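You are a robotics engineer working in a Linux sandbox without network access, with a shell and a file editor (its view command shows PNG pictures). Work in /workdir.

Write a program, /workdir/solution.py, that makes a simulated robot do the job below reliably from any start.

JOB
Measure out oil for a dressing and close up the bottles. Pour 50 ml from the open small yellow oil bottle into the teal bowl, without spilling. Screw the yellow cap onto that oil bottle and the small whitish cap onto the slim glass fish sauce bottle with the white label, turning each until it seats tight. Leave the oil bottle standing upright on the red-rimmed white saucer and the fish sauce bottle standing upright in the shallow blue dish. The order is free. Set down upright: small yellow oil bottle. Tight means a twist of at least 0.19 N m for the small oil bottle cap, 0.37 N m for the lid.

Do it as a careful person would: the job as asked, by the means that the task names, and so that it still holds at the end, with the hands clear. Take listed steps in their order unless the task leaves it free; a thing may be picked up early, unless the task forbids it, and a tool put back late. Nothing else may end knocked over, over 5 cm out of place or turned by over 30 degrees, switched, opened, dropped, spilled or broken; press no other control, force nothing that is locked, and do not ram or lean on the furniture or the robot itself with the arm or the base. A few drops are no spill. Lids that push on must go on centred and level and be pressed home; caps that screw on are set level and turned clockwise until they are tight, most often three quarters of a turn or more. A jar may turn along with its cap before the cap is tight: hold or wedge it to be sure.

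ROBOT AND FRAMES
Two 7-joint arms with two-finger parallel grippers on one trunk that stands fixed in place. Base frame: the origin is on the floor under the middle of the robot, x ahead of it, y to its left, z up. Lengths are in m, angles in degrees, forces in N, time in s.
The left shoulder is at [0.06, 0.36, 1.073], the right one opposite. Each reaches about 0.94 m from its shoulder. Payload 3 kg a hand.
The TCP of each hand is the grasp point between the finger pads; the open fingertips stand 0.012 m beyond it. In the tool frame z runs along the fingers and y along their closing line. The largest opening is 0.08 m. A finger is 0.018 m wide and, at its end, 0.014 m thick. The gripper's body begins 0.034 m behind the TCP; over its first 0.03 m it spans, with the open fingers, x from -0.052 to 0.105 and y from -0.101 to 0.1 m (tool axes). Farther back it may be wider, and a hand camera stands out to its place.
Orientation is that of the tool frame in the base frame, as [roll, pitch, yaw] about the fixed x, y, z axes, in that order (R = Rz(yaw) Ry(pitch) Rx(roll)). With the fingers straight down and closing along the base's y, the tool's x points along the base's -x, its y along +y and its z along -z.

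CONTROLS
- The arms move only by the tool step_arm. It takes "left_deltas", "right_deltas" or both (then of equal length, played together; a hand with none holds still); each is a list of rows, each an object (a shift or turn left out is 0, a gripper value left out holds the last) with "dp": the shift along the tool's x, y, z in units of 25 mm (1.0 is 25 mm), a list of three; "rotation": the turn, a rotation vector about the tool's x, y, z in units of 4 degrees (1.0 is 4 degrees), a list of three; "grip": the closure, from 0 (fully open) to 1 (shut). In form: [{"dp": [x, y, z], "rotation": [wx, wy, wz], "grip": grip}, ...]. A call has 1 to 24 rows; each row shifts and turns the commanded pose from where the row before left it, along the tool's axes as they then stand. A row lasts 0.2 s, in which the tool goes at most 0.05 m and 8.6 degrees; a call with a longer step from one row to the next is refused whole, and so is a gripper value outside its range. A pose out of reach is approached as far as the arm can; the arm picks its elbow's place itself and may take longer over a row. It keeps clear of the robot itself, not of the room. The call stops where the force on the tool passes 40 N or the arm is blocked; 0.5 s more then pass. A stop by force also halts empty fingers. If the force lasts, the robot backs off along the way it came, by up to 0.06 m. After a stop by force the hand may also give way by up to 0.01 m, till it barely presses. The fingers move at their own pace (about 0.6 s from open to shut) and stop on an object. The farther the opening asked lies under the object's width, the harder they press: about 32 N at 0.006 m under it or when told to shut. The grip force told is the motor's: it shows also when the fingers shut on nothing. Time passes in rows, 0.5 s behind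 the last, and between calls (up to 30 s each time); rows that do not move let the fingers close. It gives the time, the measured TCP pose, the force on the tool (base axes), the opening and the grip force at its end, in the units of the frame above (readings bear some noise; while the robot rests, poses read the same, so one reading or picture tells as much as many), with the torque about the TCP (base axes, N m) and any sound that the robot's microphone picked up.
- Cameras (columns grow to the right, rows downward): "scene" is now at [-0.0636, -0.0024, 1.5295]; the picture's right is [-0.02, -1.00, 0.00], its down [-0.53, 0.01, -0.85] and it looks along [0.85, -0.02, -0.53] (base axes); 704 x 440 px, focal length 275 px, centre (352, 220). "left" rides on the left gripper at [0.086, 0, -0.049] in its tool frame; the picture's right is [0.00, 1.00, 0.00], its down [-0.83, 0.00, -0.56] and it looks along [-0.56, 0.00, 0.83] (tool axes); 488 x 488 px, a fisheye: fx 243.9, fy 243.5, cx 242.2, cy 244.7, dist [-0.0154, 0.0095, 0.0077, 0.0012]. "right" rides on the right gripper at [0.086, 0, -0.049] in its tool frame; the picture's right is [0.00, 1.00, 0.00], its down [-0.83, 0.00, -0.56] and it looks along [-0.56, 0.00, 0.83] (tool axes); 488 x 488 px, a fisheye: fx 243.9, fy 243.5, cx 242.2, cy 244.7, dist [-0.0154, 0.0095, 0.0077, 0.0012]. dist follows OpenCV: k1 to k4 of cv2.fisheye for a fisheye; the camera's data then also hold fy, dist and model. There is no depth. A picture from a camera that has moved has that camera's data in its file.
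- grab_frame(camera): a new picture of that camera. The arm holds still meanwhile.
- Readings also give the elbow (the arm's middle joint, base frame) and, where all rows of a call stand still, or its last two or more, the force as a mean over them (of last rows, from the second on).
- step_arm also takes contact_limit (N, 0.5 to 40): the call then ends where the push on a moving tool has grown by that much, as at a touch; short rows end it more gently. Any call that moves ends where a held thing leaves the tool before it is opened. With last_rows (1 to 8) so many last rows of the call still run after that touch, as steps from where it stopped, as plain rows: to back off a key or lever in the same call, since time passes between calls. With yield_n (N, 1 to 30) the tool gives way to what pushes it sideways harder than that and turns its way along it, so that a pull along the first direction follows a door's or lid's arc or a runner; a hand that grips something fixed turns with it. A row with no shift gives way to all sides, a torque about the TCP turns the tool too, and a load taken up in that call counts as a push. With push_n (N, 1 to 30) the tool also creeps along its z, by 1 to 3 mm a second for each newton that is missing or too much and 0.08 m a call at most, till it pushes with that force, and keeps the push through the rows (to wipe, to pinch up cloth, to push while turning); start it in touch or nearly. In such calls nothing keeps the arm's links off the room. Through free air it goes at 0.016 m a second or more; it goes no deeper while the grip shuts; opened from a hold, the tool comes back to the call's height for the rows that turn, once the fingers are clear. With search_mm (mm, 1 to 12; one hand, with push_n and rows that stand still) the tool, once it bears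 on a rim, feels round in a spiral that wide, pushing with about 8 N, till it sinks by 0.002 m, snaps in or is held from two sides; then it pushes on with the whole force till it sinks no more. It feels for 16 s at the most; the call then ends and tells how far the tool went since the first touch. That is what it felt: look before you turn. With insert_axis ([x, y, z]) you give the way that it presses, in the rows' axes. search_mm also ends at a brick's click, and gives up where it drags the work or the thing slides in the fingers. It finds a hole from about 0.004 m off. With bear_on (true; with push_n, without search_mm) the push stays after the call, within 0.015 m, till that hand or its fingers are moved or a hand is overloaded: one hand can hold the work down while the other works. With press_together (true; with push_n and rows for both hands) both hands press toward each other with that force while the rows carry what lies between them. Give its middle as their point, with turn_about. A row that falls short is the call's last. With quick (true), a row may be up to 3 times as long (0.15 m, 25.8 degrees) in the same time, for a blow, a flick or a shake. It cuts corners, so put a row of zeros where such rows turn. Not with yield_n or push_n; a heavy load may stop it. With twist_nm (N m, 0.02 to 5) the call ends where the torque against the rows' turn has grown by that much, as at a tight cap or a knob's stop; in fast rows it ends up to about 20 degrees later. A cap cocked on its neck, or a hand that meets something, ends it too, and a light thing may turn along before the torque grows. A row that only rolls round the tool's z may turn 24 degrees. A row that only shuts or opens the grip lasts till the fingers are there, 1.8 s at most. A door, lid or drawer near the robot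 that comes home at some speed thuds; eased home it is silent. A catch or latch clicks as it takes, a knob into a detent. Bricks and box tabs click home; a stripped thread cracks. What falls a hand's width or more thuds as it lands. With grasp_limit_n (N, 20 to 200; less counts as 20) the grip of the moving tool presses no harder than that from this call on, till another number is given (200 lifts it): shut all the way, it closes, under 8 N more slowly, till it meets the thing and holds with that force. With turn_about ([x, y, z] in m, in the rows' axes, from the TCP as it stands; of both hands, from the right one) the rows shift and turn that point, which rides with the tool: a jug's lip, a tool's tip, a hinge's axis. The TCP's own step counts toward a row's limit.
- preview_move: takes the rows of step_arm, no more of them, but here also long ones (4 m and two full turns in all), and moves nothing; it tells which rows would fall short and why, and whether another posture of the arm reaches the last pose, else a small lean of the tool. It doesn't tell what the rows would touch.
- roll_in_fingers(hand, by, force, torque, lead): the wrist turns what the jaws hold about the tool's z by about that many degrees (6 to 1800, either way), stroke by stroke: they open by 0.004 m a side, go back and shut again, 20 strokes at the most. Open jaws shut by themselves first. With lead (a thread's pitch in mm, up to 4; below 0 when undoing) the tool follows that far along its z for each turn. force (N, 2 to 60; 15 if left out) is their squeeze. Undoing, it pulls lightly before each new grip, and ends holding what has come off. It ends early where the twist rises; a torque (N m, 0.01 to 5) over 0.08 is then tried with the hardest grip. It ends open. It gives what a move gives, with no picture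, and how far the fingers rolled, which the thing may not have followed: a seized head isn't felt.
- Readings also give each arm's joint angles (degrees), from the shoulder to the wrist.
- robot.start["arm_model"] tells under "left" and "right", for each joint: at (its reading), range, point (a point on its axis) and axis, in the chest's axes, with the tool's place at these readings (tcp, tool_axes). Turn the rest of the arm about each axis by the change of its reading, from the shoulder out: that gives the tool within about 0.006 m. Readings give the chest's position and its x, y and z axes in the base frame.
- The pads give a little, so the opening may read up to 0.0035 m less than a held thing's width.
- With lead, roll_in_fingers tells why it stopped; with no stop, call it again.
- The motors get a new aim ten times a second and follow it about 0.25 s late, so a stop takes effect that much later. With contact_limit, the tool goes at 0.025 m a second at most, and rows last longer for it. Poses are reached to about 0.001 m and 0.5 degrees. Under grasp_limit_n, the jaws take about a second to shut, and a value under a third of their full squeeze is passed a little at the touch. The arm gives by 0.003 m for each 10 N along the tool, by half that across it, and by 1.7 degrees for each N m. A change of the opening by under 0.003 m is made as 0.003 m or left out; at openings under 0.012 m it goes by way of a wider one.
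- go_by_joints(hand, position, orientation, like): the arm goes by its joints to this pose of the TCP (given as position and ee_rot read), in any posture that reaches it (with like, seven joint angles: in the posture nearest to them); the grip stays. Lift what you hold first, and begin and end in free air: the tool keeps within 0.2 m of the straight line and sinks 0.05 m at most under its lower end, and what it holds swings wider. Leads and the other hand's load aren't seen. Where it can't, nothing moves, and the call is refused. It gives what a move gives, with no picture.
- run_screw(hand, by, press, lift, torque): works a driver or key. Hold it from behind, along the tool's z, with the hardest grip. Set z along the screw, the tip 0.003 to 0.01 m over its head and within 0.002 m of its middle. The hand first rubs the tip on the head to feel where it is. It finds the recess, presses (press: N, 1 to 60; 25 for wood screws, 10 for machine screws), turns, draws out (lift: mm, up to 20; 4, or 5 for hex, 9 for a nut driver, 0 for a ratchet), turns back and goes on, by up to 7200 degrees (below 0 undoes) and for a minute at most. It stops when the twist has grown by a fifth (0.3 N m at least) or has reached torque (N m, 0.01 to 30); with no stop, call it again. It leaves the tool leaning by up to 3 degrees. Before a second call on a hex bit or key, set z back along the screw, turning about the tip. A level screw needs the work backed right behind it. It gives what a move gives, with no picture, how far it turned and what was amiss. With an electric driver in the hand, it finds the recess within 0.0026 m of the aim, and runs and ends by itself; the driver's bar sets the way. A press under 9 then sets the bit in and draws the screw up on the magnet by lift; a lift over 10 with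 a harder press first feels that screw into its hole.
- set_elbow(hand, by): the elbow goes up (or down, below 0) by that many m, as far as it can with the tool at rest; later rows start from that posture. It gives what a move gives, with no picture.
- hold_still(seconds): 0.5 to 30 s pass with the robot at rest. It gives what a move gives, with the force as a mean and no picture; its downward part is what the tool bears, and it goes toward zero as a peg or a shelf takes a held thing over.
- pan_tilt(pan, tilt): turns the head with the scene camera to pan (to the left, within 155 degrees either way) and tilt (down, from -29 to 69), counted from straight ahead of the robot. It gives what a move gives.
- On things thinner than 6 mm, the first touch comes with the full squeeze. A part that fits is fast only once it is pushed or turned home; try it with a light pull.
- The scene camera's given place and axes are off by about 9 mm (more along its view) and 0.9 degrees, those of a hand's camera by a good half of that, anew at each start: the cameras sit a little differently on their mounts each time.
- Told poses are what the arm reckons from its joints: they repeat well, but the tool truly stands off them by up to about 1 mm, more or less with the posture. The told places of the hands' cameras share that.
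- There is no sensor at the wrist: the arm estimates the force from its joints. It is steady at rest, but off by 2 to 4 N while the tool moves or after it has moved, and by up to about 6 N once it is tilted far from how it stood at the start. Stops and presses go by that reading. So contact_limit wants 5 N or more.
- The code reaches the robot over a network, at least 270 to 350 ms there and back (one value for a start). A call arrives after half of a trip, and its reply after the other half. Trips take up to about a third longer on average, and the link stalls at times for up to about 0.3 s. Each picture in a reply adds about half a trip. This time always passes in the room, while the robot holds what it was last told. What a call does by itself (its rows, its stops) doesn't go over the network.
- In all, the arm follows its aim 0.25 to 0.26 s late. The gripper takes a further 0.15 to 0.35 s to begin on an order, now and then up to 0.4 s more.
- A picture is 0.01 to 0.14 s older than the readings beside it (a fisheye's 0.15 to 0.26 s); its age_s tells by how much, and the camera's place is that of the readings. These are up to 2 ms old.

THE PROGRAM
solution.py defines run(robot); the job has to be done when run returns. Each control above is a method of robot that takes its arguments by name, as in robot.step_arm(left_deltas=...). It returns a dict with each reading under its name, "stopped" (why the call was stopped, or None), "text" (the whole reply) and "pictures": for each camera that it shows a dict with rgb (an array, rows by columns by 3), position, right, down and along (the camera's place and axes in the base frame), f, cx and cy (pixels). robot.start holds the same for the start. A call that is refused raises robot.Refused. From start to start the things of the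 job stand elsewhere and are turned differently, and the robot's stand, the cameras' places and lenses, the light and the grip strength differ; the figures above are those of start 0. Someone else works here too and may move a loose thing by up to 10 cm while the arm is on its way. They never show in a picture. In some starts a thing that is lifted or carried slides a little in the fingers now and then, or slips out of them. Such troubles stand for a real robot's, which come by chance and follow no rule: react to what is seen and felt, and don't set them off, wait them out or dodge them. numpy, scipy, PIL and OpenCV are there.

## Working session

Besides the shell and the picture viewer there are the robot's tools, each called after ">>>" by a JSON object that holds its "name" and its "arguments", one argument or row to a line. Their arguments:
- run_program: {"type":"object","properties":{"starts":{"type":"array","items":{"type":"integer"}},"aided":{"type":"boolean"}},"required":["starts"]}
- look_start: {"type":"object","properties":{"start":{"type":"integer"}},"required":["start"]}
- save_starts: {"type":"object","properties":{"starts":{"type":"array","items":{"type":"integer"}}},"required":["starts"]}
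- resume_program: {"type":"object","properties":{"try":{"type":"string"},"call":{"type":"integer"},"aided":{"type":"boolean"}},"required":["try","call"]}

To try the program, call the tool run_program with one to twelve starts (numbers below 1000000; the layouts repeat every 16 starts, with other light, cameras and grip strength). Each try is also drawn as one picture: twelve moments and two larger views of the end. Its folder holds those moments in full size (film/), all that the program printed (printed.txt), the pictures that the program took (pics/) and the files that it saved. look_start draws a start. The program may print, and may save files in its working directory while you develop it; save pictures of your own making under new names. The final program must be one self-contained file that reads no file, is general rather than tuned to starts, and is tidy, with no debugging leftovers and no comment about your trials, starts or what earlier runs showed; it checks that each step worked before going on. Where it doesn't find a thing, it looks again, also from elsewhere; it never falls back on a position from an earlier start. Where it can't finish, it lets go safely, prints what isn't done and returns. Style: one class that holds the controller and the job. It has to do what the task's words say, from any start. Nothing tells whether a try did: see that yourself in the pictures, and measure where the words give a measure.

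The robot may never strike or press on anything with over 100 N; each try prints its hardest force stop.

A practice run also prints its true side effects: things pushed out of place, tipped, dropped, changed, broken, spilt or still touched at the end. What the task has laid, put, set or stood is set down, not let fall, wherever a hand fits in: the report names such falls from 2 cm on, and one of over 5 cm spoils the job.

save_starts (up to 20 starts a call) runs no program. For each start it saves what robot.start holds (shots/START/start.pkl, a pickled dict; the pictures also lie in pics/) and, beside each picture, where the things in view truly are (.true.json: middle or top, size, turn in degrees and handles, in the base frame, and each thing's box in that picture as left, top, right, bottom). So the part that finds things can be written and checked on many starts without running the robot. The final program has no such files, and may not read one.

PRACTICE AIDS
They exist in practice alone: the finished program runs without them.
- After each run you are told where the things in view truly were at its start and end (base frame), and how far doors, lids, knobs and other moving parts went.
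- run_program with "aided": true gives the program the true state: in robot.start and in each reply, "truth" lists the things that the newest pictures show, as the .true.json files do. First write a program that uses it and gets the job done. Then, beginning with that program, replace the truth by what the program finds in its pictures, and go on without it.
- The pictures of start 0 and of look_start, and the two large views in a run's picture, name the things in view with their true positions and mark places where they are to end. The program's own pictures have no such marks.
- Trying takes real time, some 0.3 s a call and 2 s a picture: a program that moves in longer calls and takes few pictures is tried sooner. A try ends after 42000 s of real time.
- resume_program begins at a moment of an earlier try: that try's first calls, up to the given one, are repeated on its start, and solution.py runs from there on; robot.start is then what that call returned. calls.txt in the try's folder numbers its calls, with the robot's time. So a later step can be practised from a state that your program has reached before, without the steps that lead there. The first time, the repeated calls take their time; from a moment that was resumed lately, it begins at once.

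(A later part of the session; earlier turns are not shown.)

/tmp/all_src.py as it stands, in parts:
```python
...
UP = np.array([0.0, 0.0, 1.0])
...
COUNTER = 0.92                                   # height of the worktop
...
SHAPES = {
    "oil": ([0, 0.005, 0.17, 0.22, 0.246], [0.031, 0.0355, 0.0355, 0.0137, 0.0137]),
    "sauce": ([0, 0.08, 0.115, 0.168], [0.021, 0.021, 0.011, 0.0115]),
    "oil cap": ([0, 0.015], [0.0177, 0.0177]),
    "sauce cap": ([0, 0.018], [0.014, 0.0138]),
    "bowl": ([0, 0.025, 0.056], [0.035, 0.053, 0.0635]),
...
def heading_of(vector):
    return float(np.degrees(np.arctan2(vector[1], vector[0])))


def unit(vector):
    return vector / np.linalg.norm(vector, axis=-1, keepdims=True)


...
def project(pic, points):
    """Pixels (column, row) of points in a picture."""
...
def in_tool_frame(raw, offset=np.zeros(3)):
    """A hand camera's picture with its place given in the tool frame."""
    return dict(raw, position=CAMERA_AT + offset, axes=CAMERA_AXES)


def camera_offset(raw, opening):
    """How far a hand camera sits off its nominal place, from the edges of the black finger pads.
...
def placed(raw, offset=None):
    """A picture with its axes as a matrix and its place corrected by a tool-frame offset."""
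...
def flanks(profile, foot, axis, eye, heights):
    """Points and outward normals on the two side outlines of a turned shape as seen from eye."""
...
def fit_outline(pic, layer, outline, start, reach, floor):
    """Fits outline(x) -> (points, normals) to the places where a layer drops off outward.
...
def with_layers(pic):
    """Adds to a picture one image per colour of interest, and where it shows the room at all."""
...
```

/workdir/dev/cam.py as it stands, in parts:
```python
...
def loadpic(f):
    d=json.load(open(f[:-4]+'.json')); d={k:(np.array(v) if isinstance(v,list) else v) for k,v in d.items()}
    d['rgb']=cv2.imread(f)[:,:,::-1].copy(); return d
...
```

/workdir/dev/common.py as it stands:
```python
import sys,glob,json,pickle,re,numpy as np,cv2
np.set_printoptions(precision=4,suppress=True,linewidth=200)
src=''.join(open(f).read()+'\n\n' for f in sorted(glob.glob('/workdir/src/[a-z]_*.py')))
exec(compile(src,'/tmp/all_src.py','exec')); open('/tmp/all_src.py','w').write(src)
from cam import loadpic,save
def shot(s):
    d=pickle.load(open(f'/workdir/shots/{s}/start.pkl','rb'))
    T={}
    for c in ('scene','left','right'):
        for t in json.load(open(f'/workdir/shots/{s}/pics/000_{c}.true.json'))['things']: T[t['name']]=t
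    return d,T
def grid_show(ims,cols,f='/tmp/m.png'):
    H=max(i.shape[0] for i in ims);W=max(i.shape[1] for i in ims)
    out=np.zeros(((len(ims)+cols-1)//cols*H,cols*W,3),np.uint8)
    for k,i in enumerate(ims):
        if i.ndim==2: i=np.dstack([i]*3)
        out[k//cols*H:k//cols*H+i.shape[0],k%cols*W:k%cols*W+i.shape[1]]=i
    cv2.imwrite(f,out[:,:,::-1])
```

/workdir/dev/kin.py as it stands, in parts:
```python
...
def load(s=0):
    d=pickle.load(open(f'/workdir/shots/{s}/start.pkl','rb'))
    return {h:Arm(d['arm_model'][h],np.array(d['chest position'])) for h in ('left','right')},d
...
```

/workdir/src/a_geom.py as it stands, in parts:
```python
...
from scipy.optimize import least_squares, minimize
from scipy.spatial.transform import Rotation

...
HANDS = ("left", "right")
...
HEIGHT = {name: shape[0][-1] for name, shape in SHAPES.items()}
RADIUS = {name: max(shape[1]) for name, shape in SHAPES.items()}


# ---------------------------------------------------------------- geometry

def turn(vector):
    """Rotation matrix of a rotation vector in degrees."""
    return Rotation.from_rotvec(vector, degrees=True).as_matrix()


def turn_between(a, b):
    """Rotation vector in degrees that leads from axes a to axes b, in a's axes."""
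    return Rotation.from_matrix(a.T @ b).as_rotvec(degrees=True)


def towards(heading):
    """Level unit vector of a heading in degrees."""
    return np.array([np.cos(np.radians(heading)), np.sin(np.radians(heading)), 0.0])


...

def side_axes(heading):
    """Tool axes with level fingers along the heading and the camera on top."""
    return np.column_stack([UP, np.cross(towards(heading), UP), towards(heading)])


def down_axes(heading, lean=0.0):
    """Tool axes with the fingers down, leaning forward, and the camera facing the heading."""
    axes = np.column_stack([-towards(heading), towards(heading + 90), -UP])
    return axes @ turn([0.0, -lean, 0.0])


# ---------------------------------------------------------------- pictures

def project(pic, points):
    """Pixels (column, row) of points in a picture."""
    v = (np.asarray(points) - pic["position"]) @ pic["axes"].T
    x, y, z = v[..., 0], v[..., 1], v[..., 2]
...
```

View /tmp/m.png

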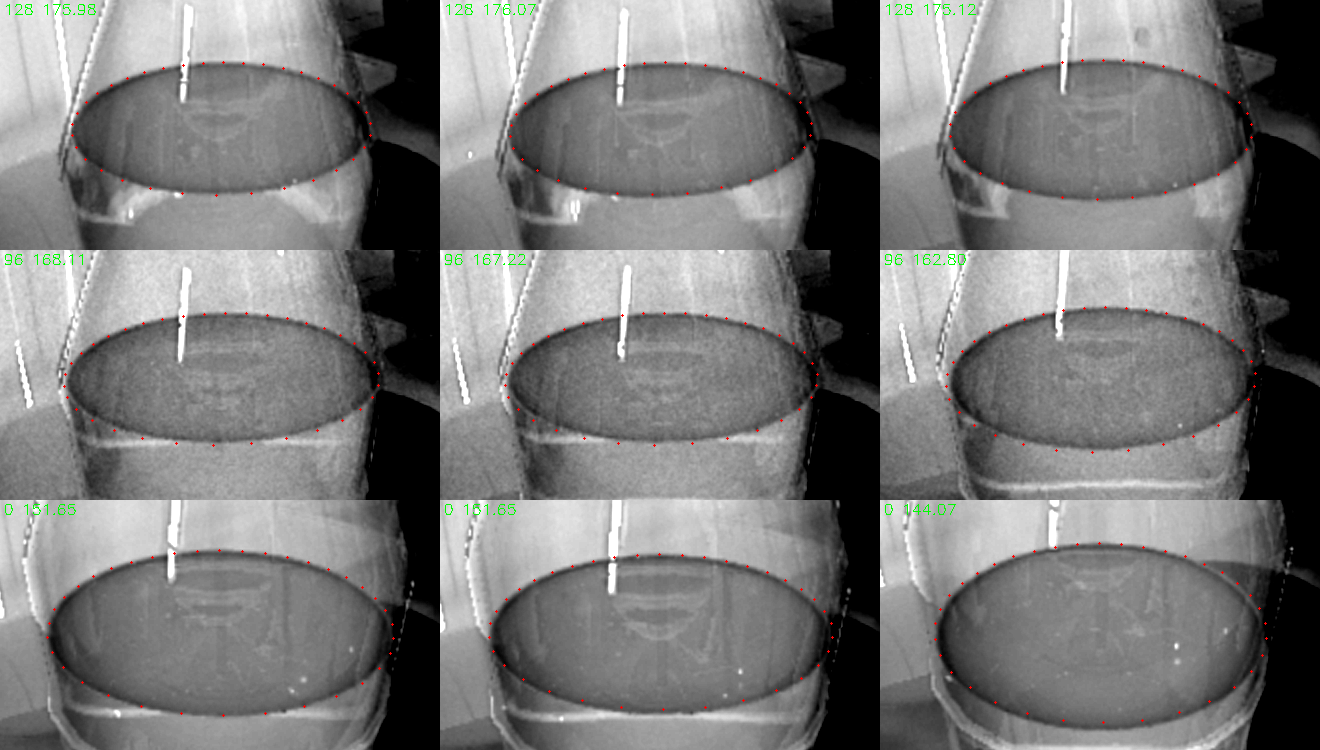

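```bash
cd /workdir; cat >> src/d_oil.py <<'EOF'


def oil_bottle_in_hand(pic, height):
    """Foot and axis, in the tool frame, of the oil bottle that was gripped at a height, and the share of its outline found."""
    heights = np.r_[np.arange(0.135, 0.167, 0.002), np.arange(0.174, 0.206, 0.002)]

    def lie(x):
        axis = unit(np.array([0.1, x[0], x[1]]))
        return np.array([0.0, x[2], x[3]]) - (height + x[4]) * axis, axis

    def outline(x):
        return flanks(SHAPES["oil"], *lie(x), pic["position"], heights)

    x, share = fit_outline(pic, pic["yellow"], outline, [0, 0, 0, 0.003, 0], (24, 12, 6, 3), 0.1)
    return *lie(x), share
EOF
cat > dev/t11.py <<'EOF'
from common import *
res={0:(0,.55),16:(.07,-.1),32:(-.25,-.32),48:(-.03,.26),64:(.25,.23),80:(.43,.63),96:(-.08,.36),112:(-.12,-.42),128:(-1,.25),144:(.21,.63),160:(-.33,.34),176:(0,-.41)}
for s in res:
    D=f'/workdir/runs/009_start{s}/pics/'; fs=sorted(glob.glob(D+'*_left.png'))
    off,c=camera_offset(loadpic(fs[0]),0.08)
    for j,k0 in enumerate((3,8)):
        line=f'{s:3d} {res[s][j]:5.2f}'
        for k in range(k0,k0+4):
            p=with_layers(in_tool_frame(loadpic(fs[k]),off)); foot,ax,sh=oil_bottle_in_hand(p,0.1); m=foot+0.17*ax
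            line+=' | p%5.1f r%5.1f sh %5.1f %4.1f %.2f'%(np.degrees(ax[2]),np.degrees(ax[1]),m[0]*1000,m[2]*1000,sh)
        print(line)
EOF
cd dev; python t11.py
```

```text
  0  0.00 | p -2.1 r  0.2 sh  68.5  5.7 0.80 | p -3.0 r -0.2 sh  67.9  5.4 0.80 | p -0.1 r  1.0 sh  68.8  6.3 0.61 | p -3.0 r -0.2 sh  67.9  5.4 0.81
  0  0.55 | p -1.5 r  0.2 sh  66.9  5.3 0.80 | p -3.4 r -0.0 sh  65.6  4.7 0.80 | p -1.4 r  1.7 sh  65.6  5.3 0.61 | p -3.0 r  0.1 sh  66.0  4.8 0.81
 16  0.07 | p -0.1 r -1.3 sh  68.1  5.6 0.75 | p -0.6 r -1.7 sh  66.6  6.8 0.78 | p -0.1 r  1.4 sh  65.0  6.9 0.64 | p -0.9 r -1.6 sh  66.6  6.7 0.81
 16 -0.10 | p  1.9 r -2.5 sh  70.1  4.8 0.62 | p  2.1 r -2.9 sh  69.5  4.9 0.67 | p -1.2 r  0.9 sh  66.5  3.5 0.56 | p  2.0 r -2.9 sh  69.5  4.9 0.64
 32 -0.25 | p -1.8 r -0.2 sh  69.4  5.2 0.86 | p -2.1 r -0.2 sh  69.2  5.0 0.81 | p -0.8 r  2.0 sh  68.4  5.4 0.59 | p -2.0 r -0.3 sh  69.4  5.0 0.83
 32 -0.32 | p -1.7 r -0.3 sh  68.2  5.7 0.83 | p -1.5 r -0.3 sh  68.5  5.5 0.81 | p -0.1 r  2.1 sh  67.1  5.8 0.61 | p -2.1 r -0.3 sh  68.0  5.1 0.84
 48 -0.03 | p -1.7 r  0.5 sh  67.6  5.0 0.83 | p -1.5 r  0.4 sh  67.6  4.9 0.89 | p -0.8 r  0.0 sh  69.0  5.6 0.80 | p -1.6 r  0.4 sh  67.5  4.9 0.86
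 48  0.26 | p -1.0 r  0.6 sh  67.0  6.1 0.84 | p -1.3 r  0.5 sh  66.7  6.2 0.84 | p -0.8 r -0.3 sh  68.2  7.0 0.81 | p -1.6 r  0.3 sh  66.7  6.0 0.84
 64  0.25 | p -0.6 r -0.6 sh  69.4  6.9 0.80 | p -1.0 r -0.3 sh  69.2  6.8 0.83 | p -0.1 r  1.5 sh  68.1  7.1 0.61 | p -1.8 r -0.5 sh  68.4  6.4 0.78
 64  0.23 | p -0.5 r -0.4 sh  69.3  6.5 0.75 | p -0.6 r -0.2 sh  69.4  6.4 0.77 | p -2.7 r -0.4 sh  67.6  7.1 0.70 | p -1.2 r -0.1 sh  68.7  6.1 0.84
 80  0.43 | p -0.6 r -1.2 sh  69.1  9.7 0.89 | p -0.2 r -1.6 sh  68.8  9.6 0.80 | p  1.0 r  0.6 sh  69.5 10.3 0.52 | p -0.7 r -1.6 sh  68.9 10.6 0.75
 80  0.63 | p -1.0 r -1.2 sh  68.7  8.8 0.88 | p -0.9 r -1.4 sh  68.6  8.6 0.77 | p  1.7 r -0.0 sh  67.0  9.8 0.55 | p -2.1 r -0.8 sh  67.0  9.3 0.81
 96 -0.08 | p -0.6 r  0.4 sh  69.5  8.8 0.81 | p -0.6 r  0.4 sh  69.3  8.8 0.84 | p -1.5 r  0.5 sh  69.7 10.9 0.78 | p -0.7 r  0.4 sh  69.3  8.7 0.81
 96  0.36 | p -0.7 r  0.4 sh  69.4  8.0 0.83 | p -0.6 r  0.3 sh  69.4  8.0 0.81 | p -1.1 r  0.2 sh  69.6 10.2 0.78 | p -0.4 r  0.4 sh  69.5  8.0 0.81
112 -0.12 | p -1.7 r  0.3 sh  67.6  5.3 0.83 | p -2.2 r  0.1 sh  67.2  5.1 0.83 | p -0.7 r  0.1 sh  69.0  6.4 0.61 | p -2.6 r  0.1 sh  67.0  4.9 0.83
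112 -0.42 | p -2.1 r  0.3 sh  67.4  4.5 0.77 | p -3.0 r -0.1 sh  67.0  4.3 0.80 | p  1.4 r -0.3 sh  68.0  5.5 0.62 | p -3.2 r -0.0 sh  66.9  4.2 0.81
128 -1.00 | p -1.0 r  0.4 sh  69.2  7.0 0.81 | p -0.8 r  0.0 sh  69.1  7.0 0.83 | p -1.4 r  0.1 sh  69.4  9.0 0.64 | p -0.8 r  0.0 sh  69.2  7.0 0.81
128  0.25 | p -1.1 r  0.1 sh  67.9  7.4 0.86 | p -0.2 r -0.2 sh  68.3  7.5 0.86 | p -1.0 r -0.4 sh  67.5  9.5 0.70 | p -0.3 r -0.1 sh  68.2  7.4 0.86
144  0.21 | p -0.9 r -0.8 sh  68.8  7.4 0.88 | p -0.8 r -1.1 sh  68.7  7.2 0.81 | p -1.4 r -0.8 sh  68.7  8.8 0.62 | p -1.2 r -1.1 sh  68.3  7.1 0.83
144  0.63 | p -1.5 r -0.9 sh  67.0  7.0 0.88 | p -1.7 r -1.1 sh  66.6  6.8 0.77 | p  0.8 r  0.7 sh  67.0  7.8 0.45 | p -1.6 r -1.1 sh  66.7  6.8 0.73
160 -0.33 | p -1.2 r -0.3 sh  67.1  7.1 0.84 | p -1.7 r -0.4 sh  66.8  6.8 0.84 | p -1.8 r -1.9 sh  66.6  8.2 0.61 | p -1.7 r -0.4 sh  66.7  6.7 0.84
160  0.34 | p -1.2 r -0.3 sh  66.0  8.4 0.81 | p -1.4 r -0.5 sh  65.6  8.1 0.83 | p  1.3 r  0.1 sh  65.8  9.0 0.58 | p -1.4 r -0.5 sh  65.7  8.1 0.84
176  0.00 | p -1.9 r -0.5 sh  70.6  7.8 0.89 | p -1.8 r -0.8 sh  70.5  7.6 0.88 | p -0.9 r  2.4 sh  68.6  8.3 0.61 | p -1.6 r -0.7 sh  70.5  7.6 0.84
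176 -0.41 | p -2.1 r -0.9 sh  68.3  6.6 0.89 | p -2.1 r -1.1 sh  67.9  6.4 0.84 | p -1.1 r  1.8 sh  65.8  6.6 0.66 | p -3.3 r -1.0 sh  67.4  5.5 0.83
```

```bash
cd /workdir/dev; cat > t12.py <<'EOF'
from common import *
import os
TN={'oil':'small oil bottle','oil cap':'small oil bottle cap','bowl':'cheese bowl','saucer':'saucer','sauce':'fish sauce bottle','sauce cap':'lid','dish':'shallow dish'}
from collections import defaultdict
LAY={}; other=defaultdict(list)
for l in range(16):
    T={}
    for s in (l+32,l+16,l):
        if os.path.exists(f'/workdir/shots/{s}'): T.update(shot(s)[1])
    F,n,d=pickle.load(open(f'/tmp/found{l}.pkl','rb')); side=np.cross(UP,n)
    P={k:(np.array(T[v]['centre'][:2]+[COUNTER]) if v in T else F[k]) for k,v in TN.items()}
    LAY[l]=(P,n,d)
    print('%2d %3.0f %.2f'%(l,heading_of(n),d),' '.join('%s%s(%.2f,%.2f)'%(k[0]+k[-3:],'' if TN[k] in T else '?',p@n-d,p@side) for k,p in P.items()))
    for k,t in T.items():
        if k not in TN.values(): other[k].append((l,round(np.array(t['centre'])@n-d,2),round(np.array(t['centre'])@side,2),round(t['centre'][2],2),t.get('size')))
for k,v in other.items(): print(k,v[0][3:],[x[:3] for x in v][:8])
pickle.dump(LAY,open('/workdir/dev/layouts.pkl','wb'))
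d,T=shot(0); m=d['arm_model']['left']; print(np.array(m['point'])); print(np.array(m['axis'])); print(m['tcp'],m['range'],m['at'], d['left_elbow'])
EOF
python t12.py | sed 's/np.float64//g'
```

```text
 0  -5 0.58 ooil(0.19,0.21) ocap(0.11,0.24) bowl(0.24,0.04) scer(0.14,0.52) suce(0.16,-0.08) scap(0.07,-0.09) dish(0.15,-0.21)
 1  -6 0.61 ooil(0.21,0.25) ocap(0.11,0.24) bowl(0.24,0.04) scer(0.20,0.44) suce(0.02,0.02) scap?(0.06,-0.09) dish(0.11,-0.25)
 2  -2 0.61 ooil(0.20,0.18) ocap(0.11,0.24) bowl(0.19,0.00) scer(0.11,0.42) suce(0.02,-0.01) scap(0.07,-0.09) dish(0.22,-0.25)
 3   6 0.63 ooil(0.07,0.07) ocap?(0.11,0.17) bowl(0.24,-0.03) scer(0.34,0.36) suce(0.18,-0.13) scap?(0.07,-0.16) dish(0.23,-0.33)
 4   5 0.57 ooil(0.23,0.12) ocap(0.11,0.18) bowl(0.24,-0.02) scer(0.10,0.51) suce(0.03,-0.28) scap(0.07,-0.15) dish(0.22,-0.27)
 5  -7 0.59 ooil(0.06,0.14) ocap?(0.10,0.25) bowl(0.23,0.18) scer(0.17,0.58) suce(0.06,-0.21) scap?(0.06,-0.08) dish(0.24,-0.17)
 6  -2 0.58 ooil(0.23,0.17) ocap?(0.10,0.21) bowl(0.25,-0.01) scer(0.20,0.48) suce(0.05,0.08) scap(0.07,-0.12) dish(0.22,-0.20)
 7   2 0.55 ooil(0.06,0.08) ocap(0.11,0.25) bowl(0.20,0.03) scer(0.21,0.57) suce(0.11,-0.13) scap(0.07,-0.08) dish(0.24,-0.18)
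 8  -2 0.55 ooil(0.08,0.13) ocap(0.11,0.23) bowl(0.24,0.14) scer(0.28,0.54) suce(0.14,-0.08) scap(0.07,-0.10) dish(0.25,-0.26)
 9  -6 0.55 ooil(0.22,0.19) ocap(0.11,0.22) bowl(0.22,0.00) scer(0.11,0.55) suce(0.07,-0.02) scap(0.07,-0.11) dish(0.25,-0.27)
10  39 0.64 ooil(0.23,0.14) ocap?(0.10,0.19) bowl(0.24,-0.06) scer(0.35,0.42) suce(0.03,-0.09) scap?(0.06,-0.14) dish(0.09,-0.31)
11  40 0.55 ooil(0.23,0.16) ocap(0.11,0.18) bowl(0.21,-0.12) scer(0.37,0.33) suce(0.05,-0.08) scap(0.07,-0.15) dish(0.24,-0.31)
12   4 0.56 ooil(0.11,0.09) ocap(0.11,0.20) bowl(0.24,0.01) scer(0.33,0.34) suce(0.13,-0.01) scap(0.07,-0.13) dish(0.18,-0.29)
13  -3 0.58 ooil(0.21,0.09) ocap(0.11,0.17) bowl(0.12,-0.05) scer(0.07,0.44) suce(0.02,-0.18) scap?(0.37,0.73) dish(0.20,-0.28)
14   7 0.55 ooil(0.04,0.10) ocap?(0.10,0.24) bowl(0.24,0.05) scer(0.33,0.51) suce(0.03,-0.15) scap(0.06,-0.09) dish(0.22,-0.20)
15   6 0.62 ooil(0.20,0.15) ocap(0.11,0.19) bowl(0.24,-0.03) scer(0.13,0.38) suce(0.05,0.05) scap(0.06,-0.14) dish(0.19,-0.21)
tall tub lid (1.2, [0.232, 0.232, 0.008]) [(4, (0.44), (0.09))]
small blue glass (1.51, [0.06, 0.057, 0.062]) [(4, (0.45), (0.2))]
annatto tub lid (1.19, [0.13, 0.13, 0.006]) [(9, (0.46), (-0.06))]
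[[ 0.06    0.36    0.    ]
 [ 0.06    0.36    0.    ]
 [-0.02    0.3772  0.3052]
 [ 0.0561  0.3536  0.3265]
 [ 0.4047  0.2444  0.471 ]
 [ 0.4047  0.2444  0.471 ]
 [ 0.4888  0.2185  0.364 ]]
[[ 0.      0.     -1.    ]
 [ 0.2101  0.9777  0.    ]
 [ 0.2531 -0.0544 -0.9659]
 [ 0.2905  0.9566  0.0223]
 [-0.9428  0.2901 -0.1644]
 [ 0.2941  0.9558  0.0001]
 [-0.0002  0.      1.    ]]
[0.4888, 0.2185, 0.264] [[-164.0, 164.0], [-99.0, 99.0], [-164.0, 164.0], [6.0, 174.0], [-164.0, 164.0], [-33.0, 179.0], [-209.0, 119.0]] [12.13, -15.0, 4.93, 95.49, 1.29, 99.45, 17.16] [0.0561, 0.354, 1.3999]
```

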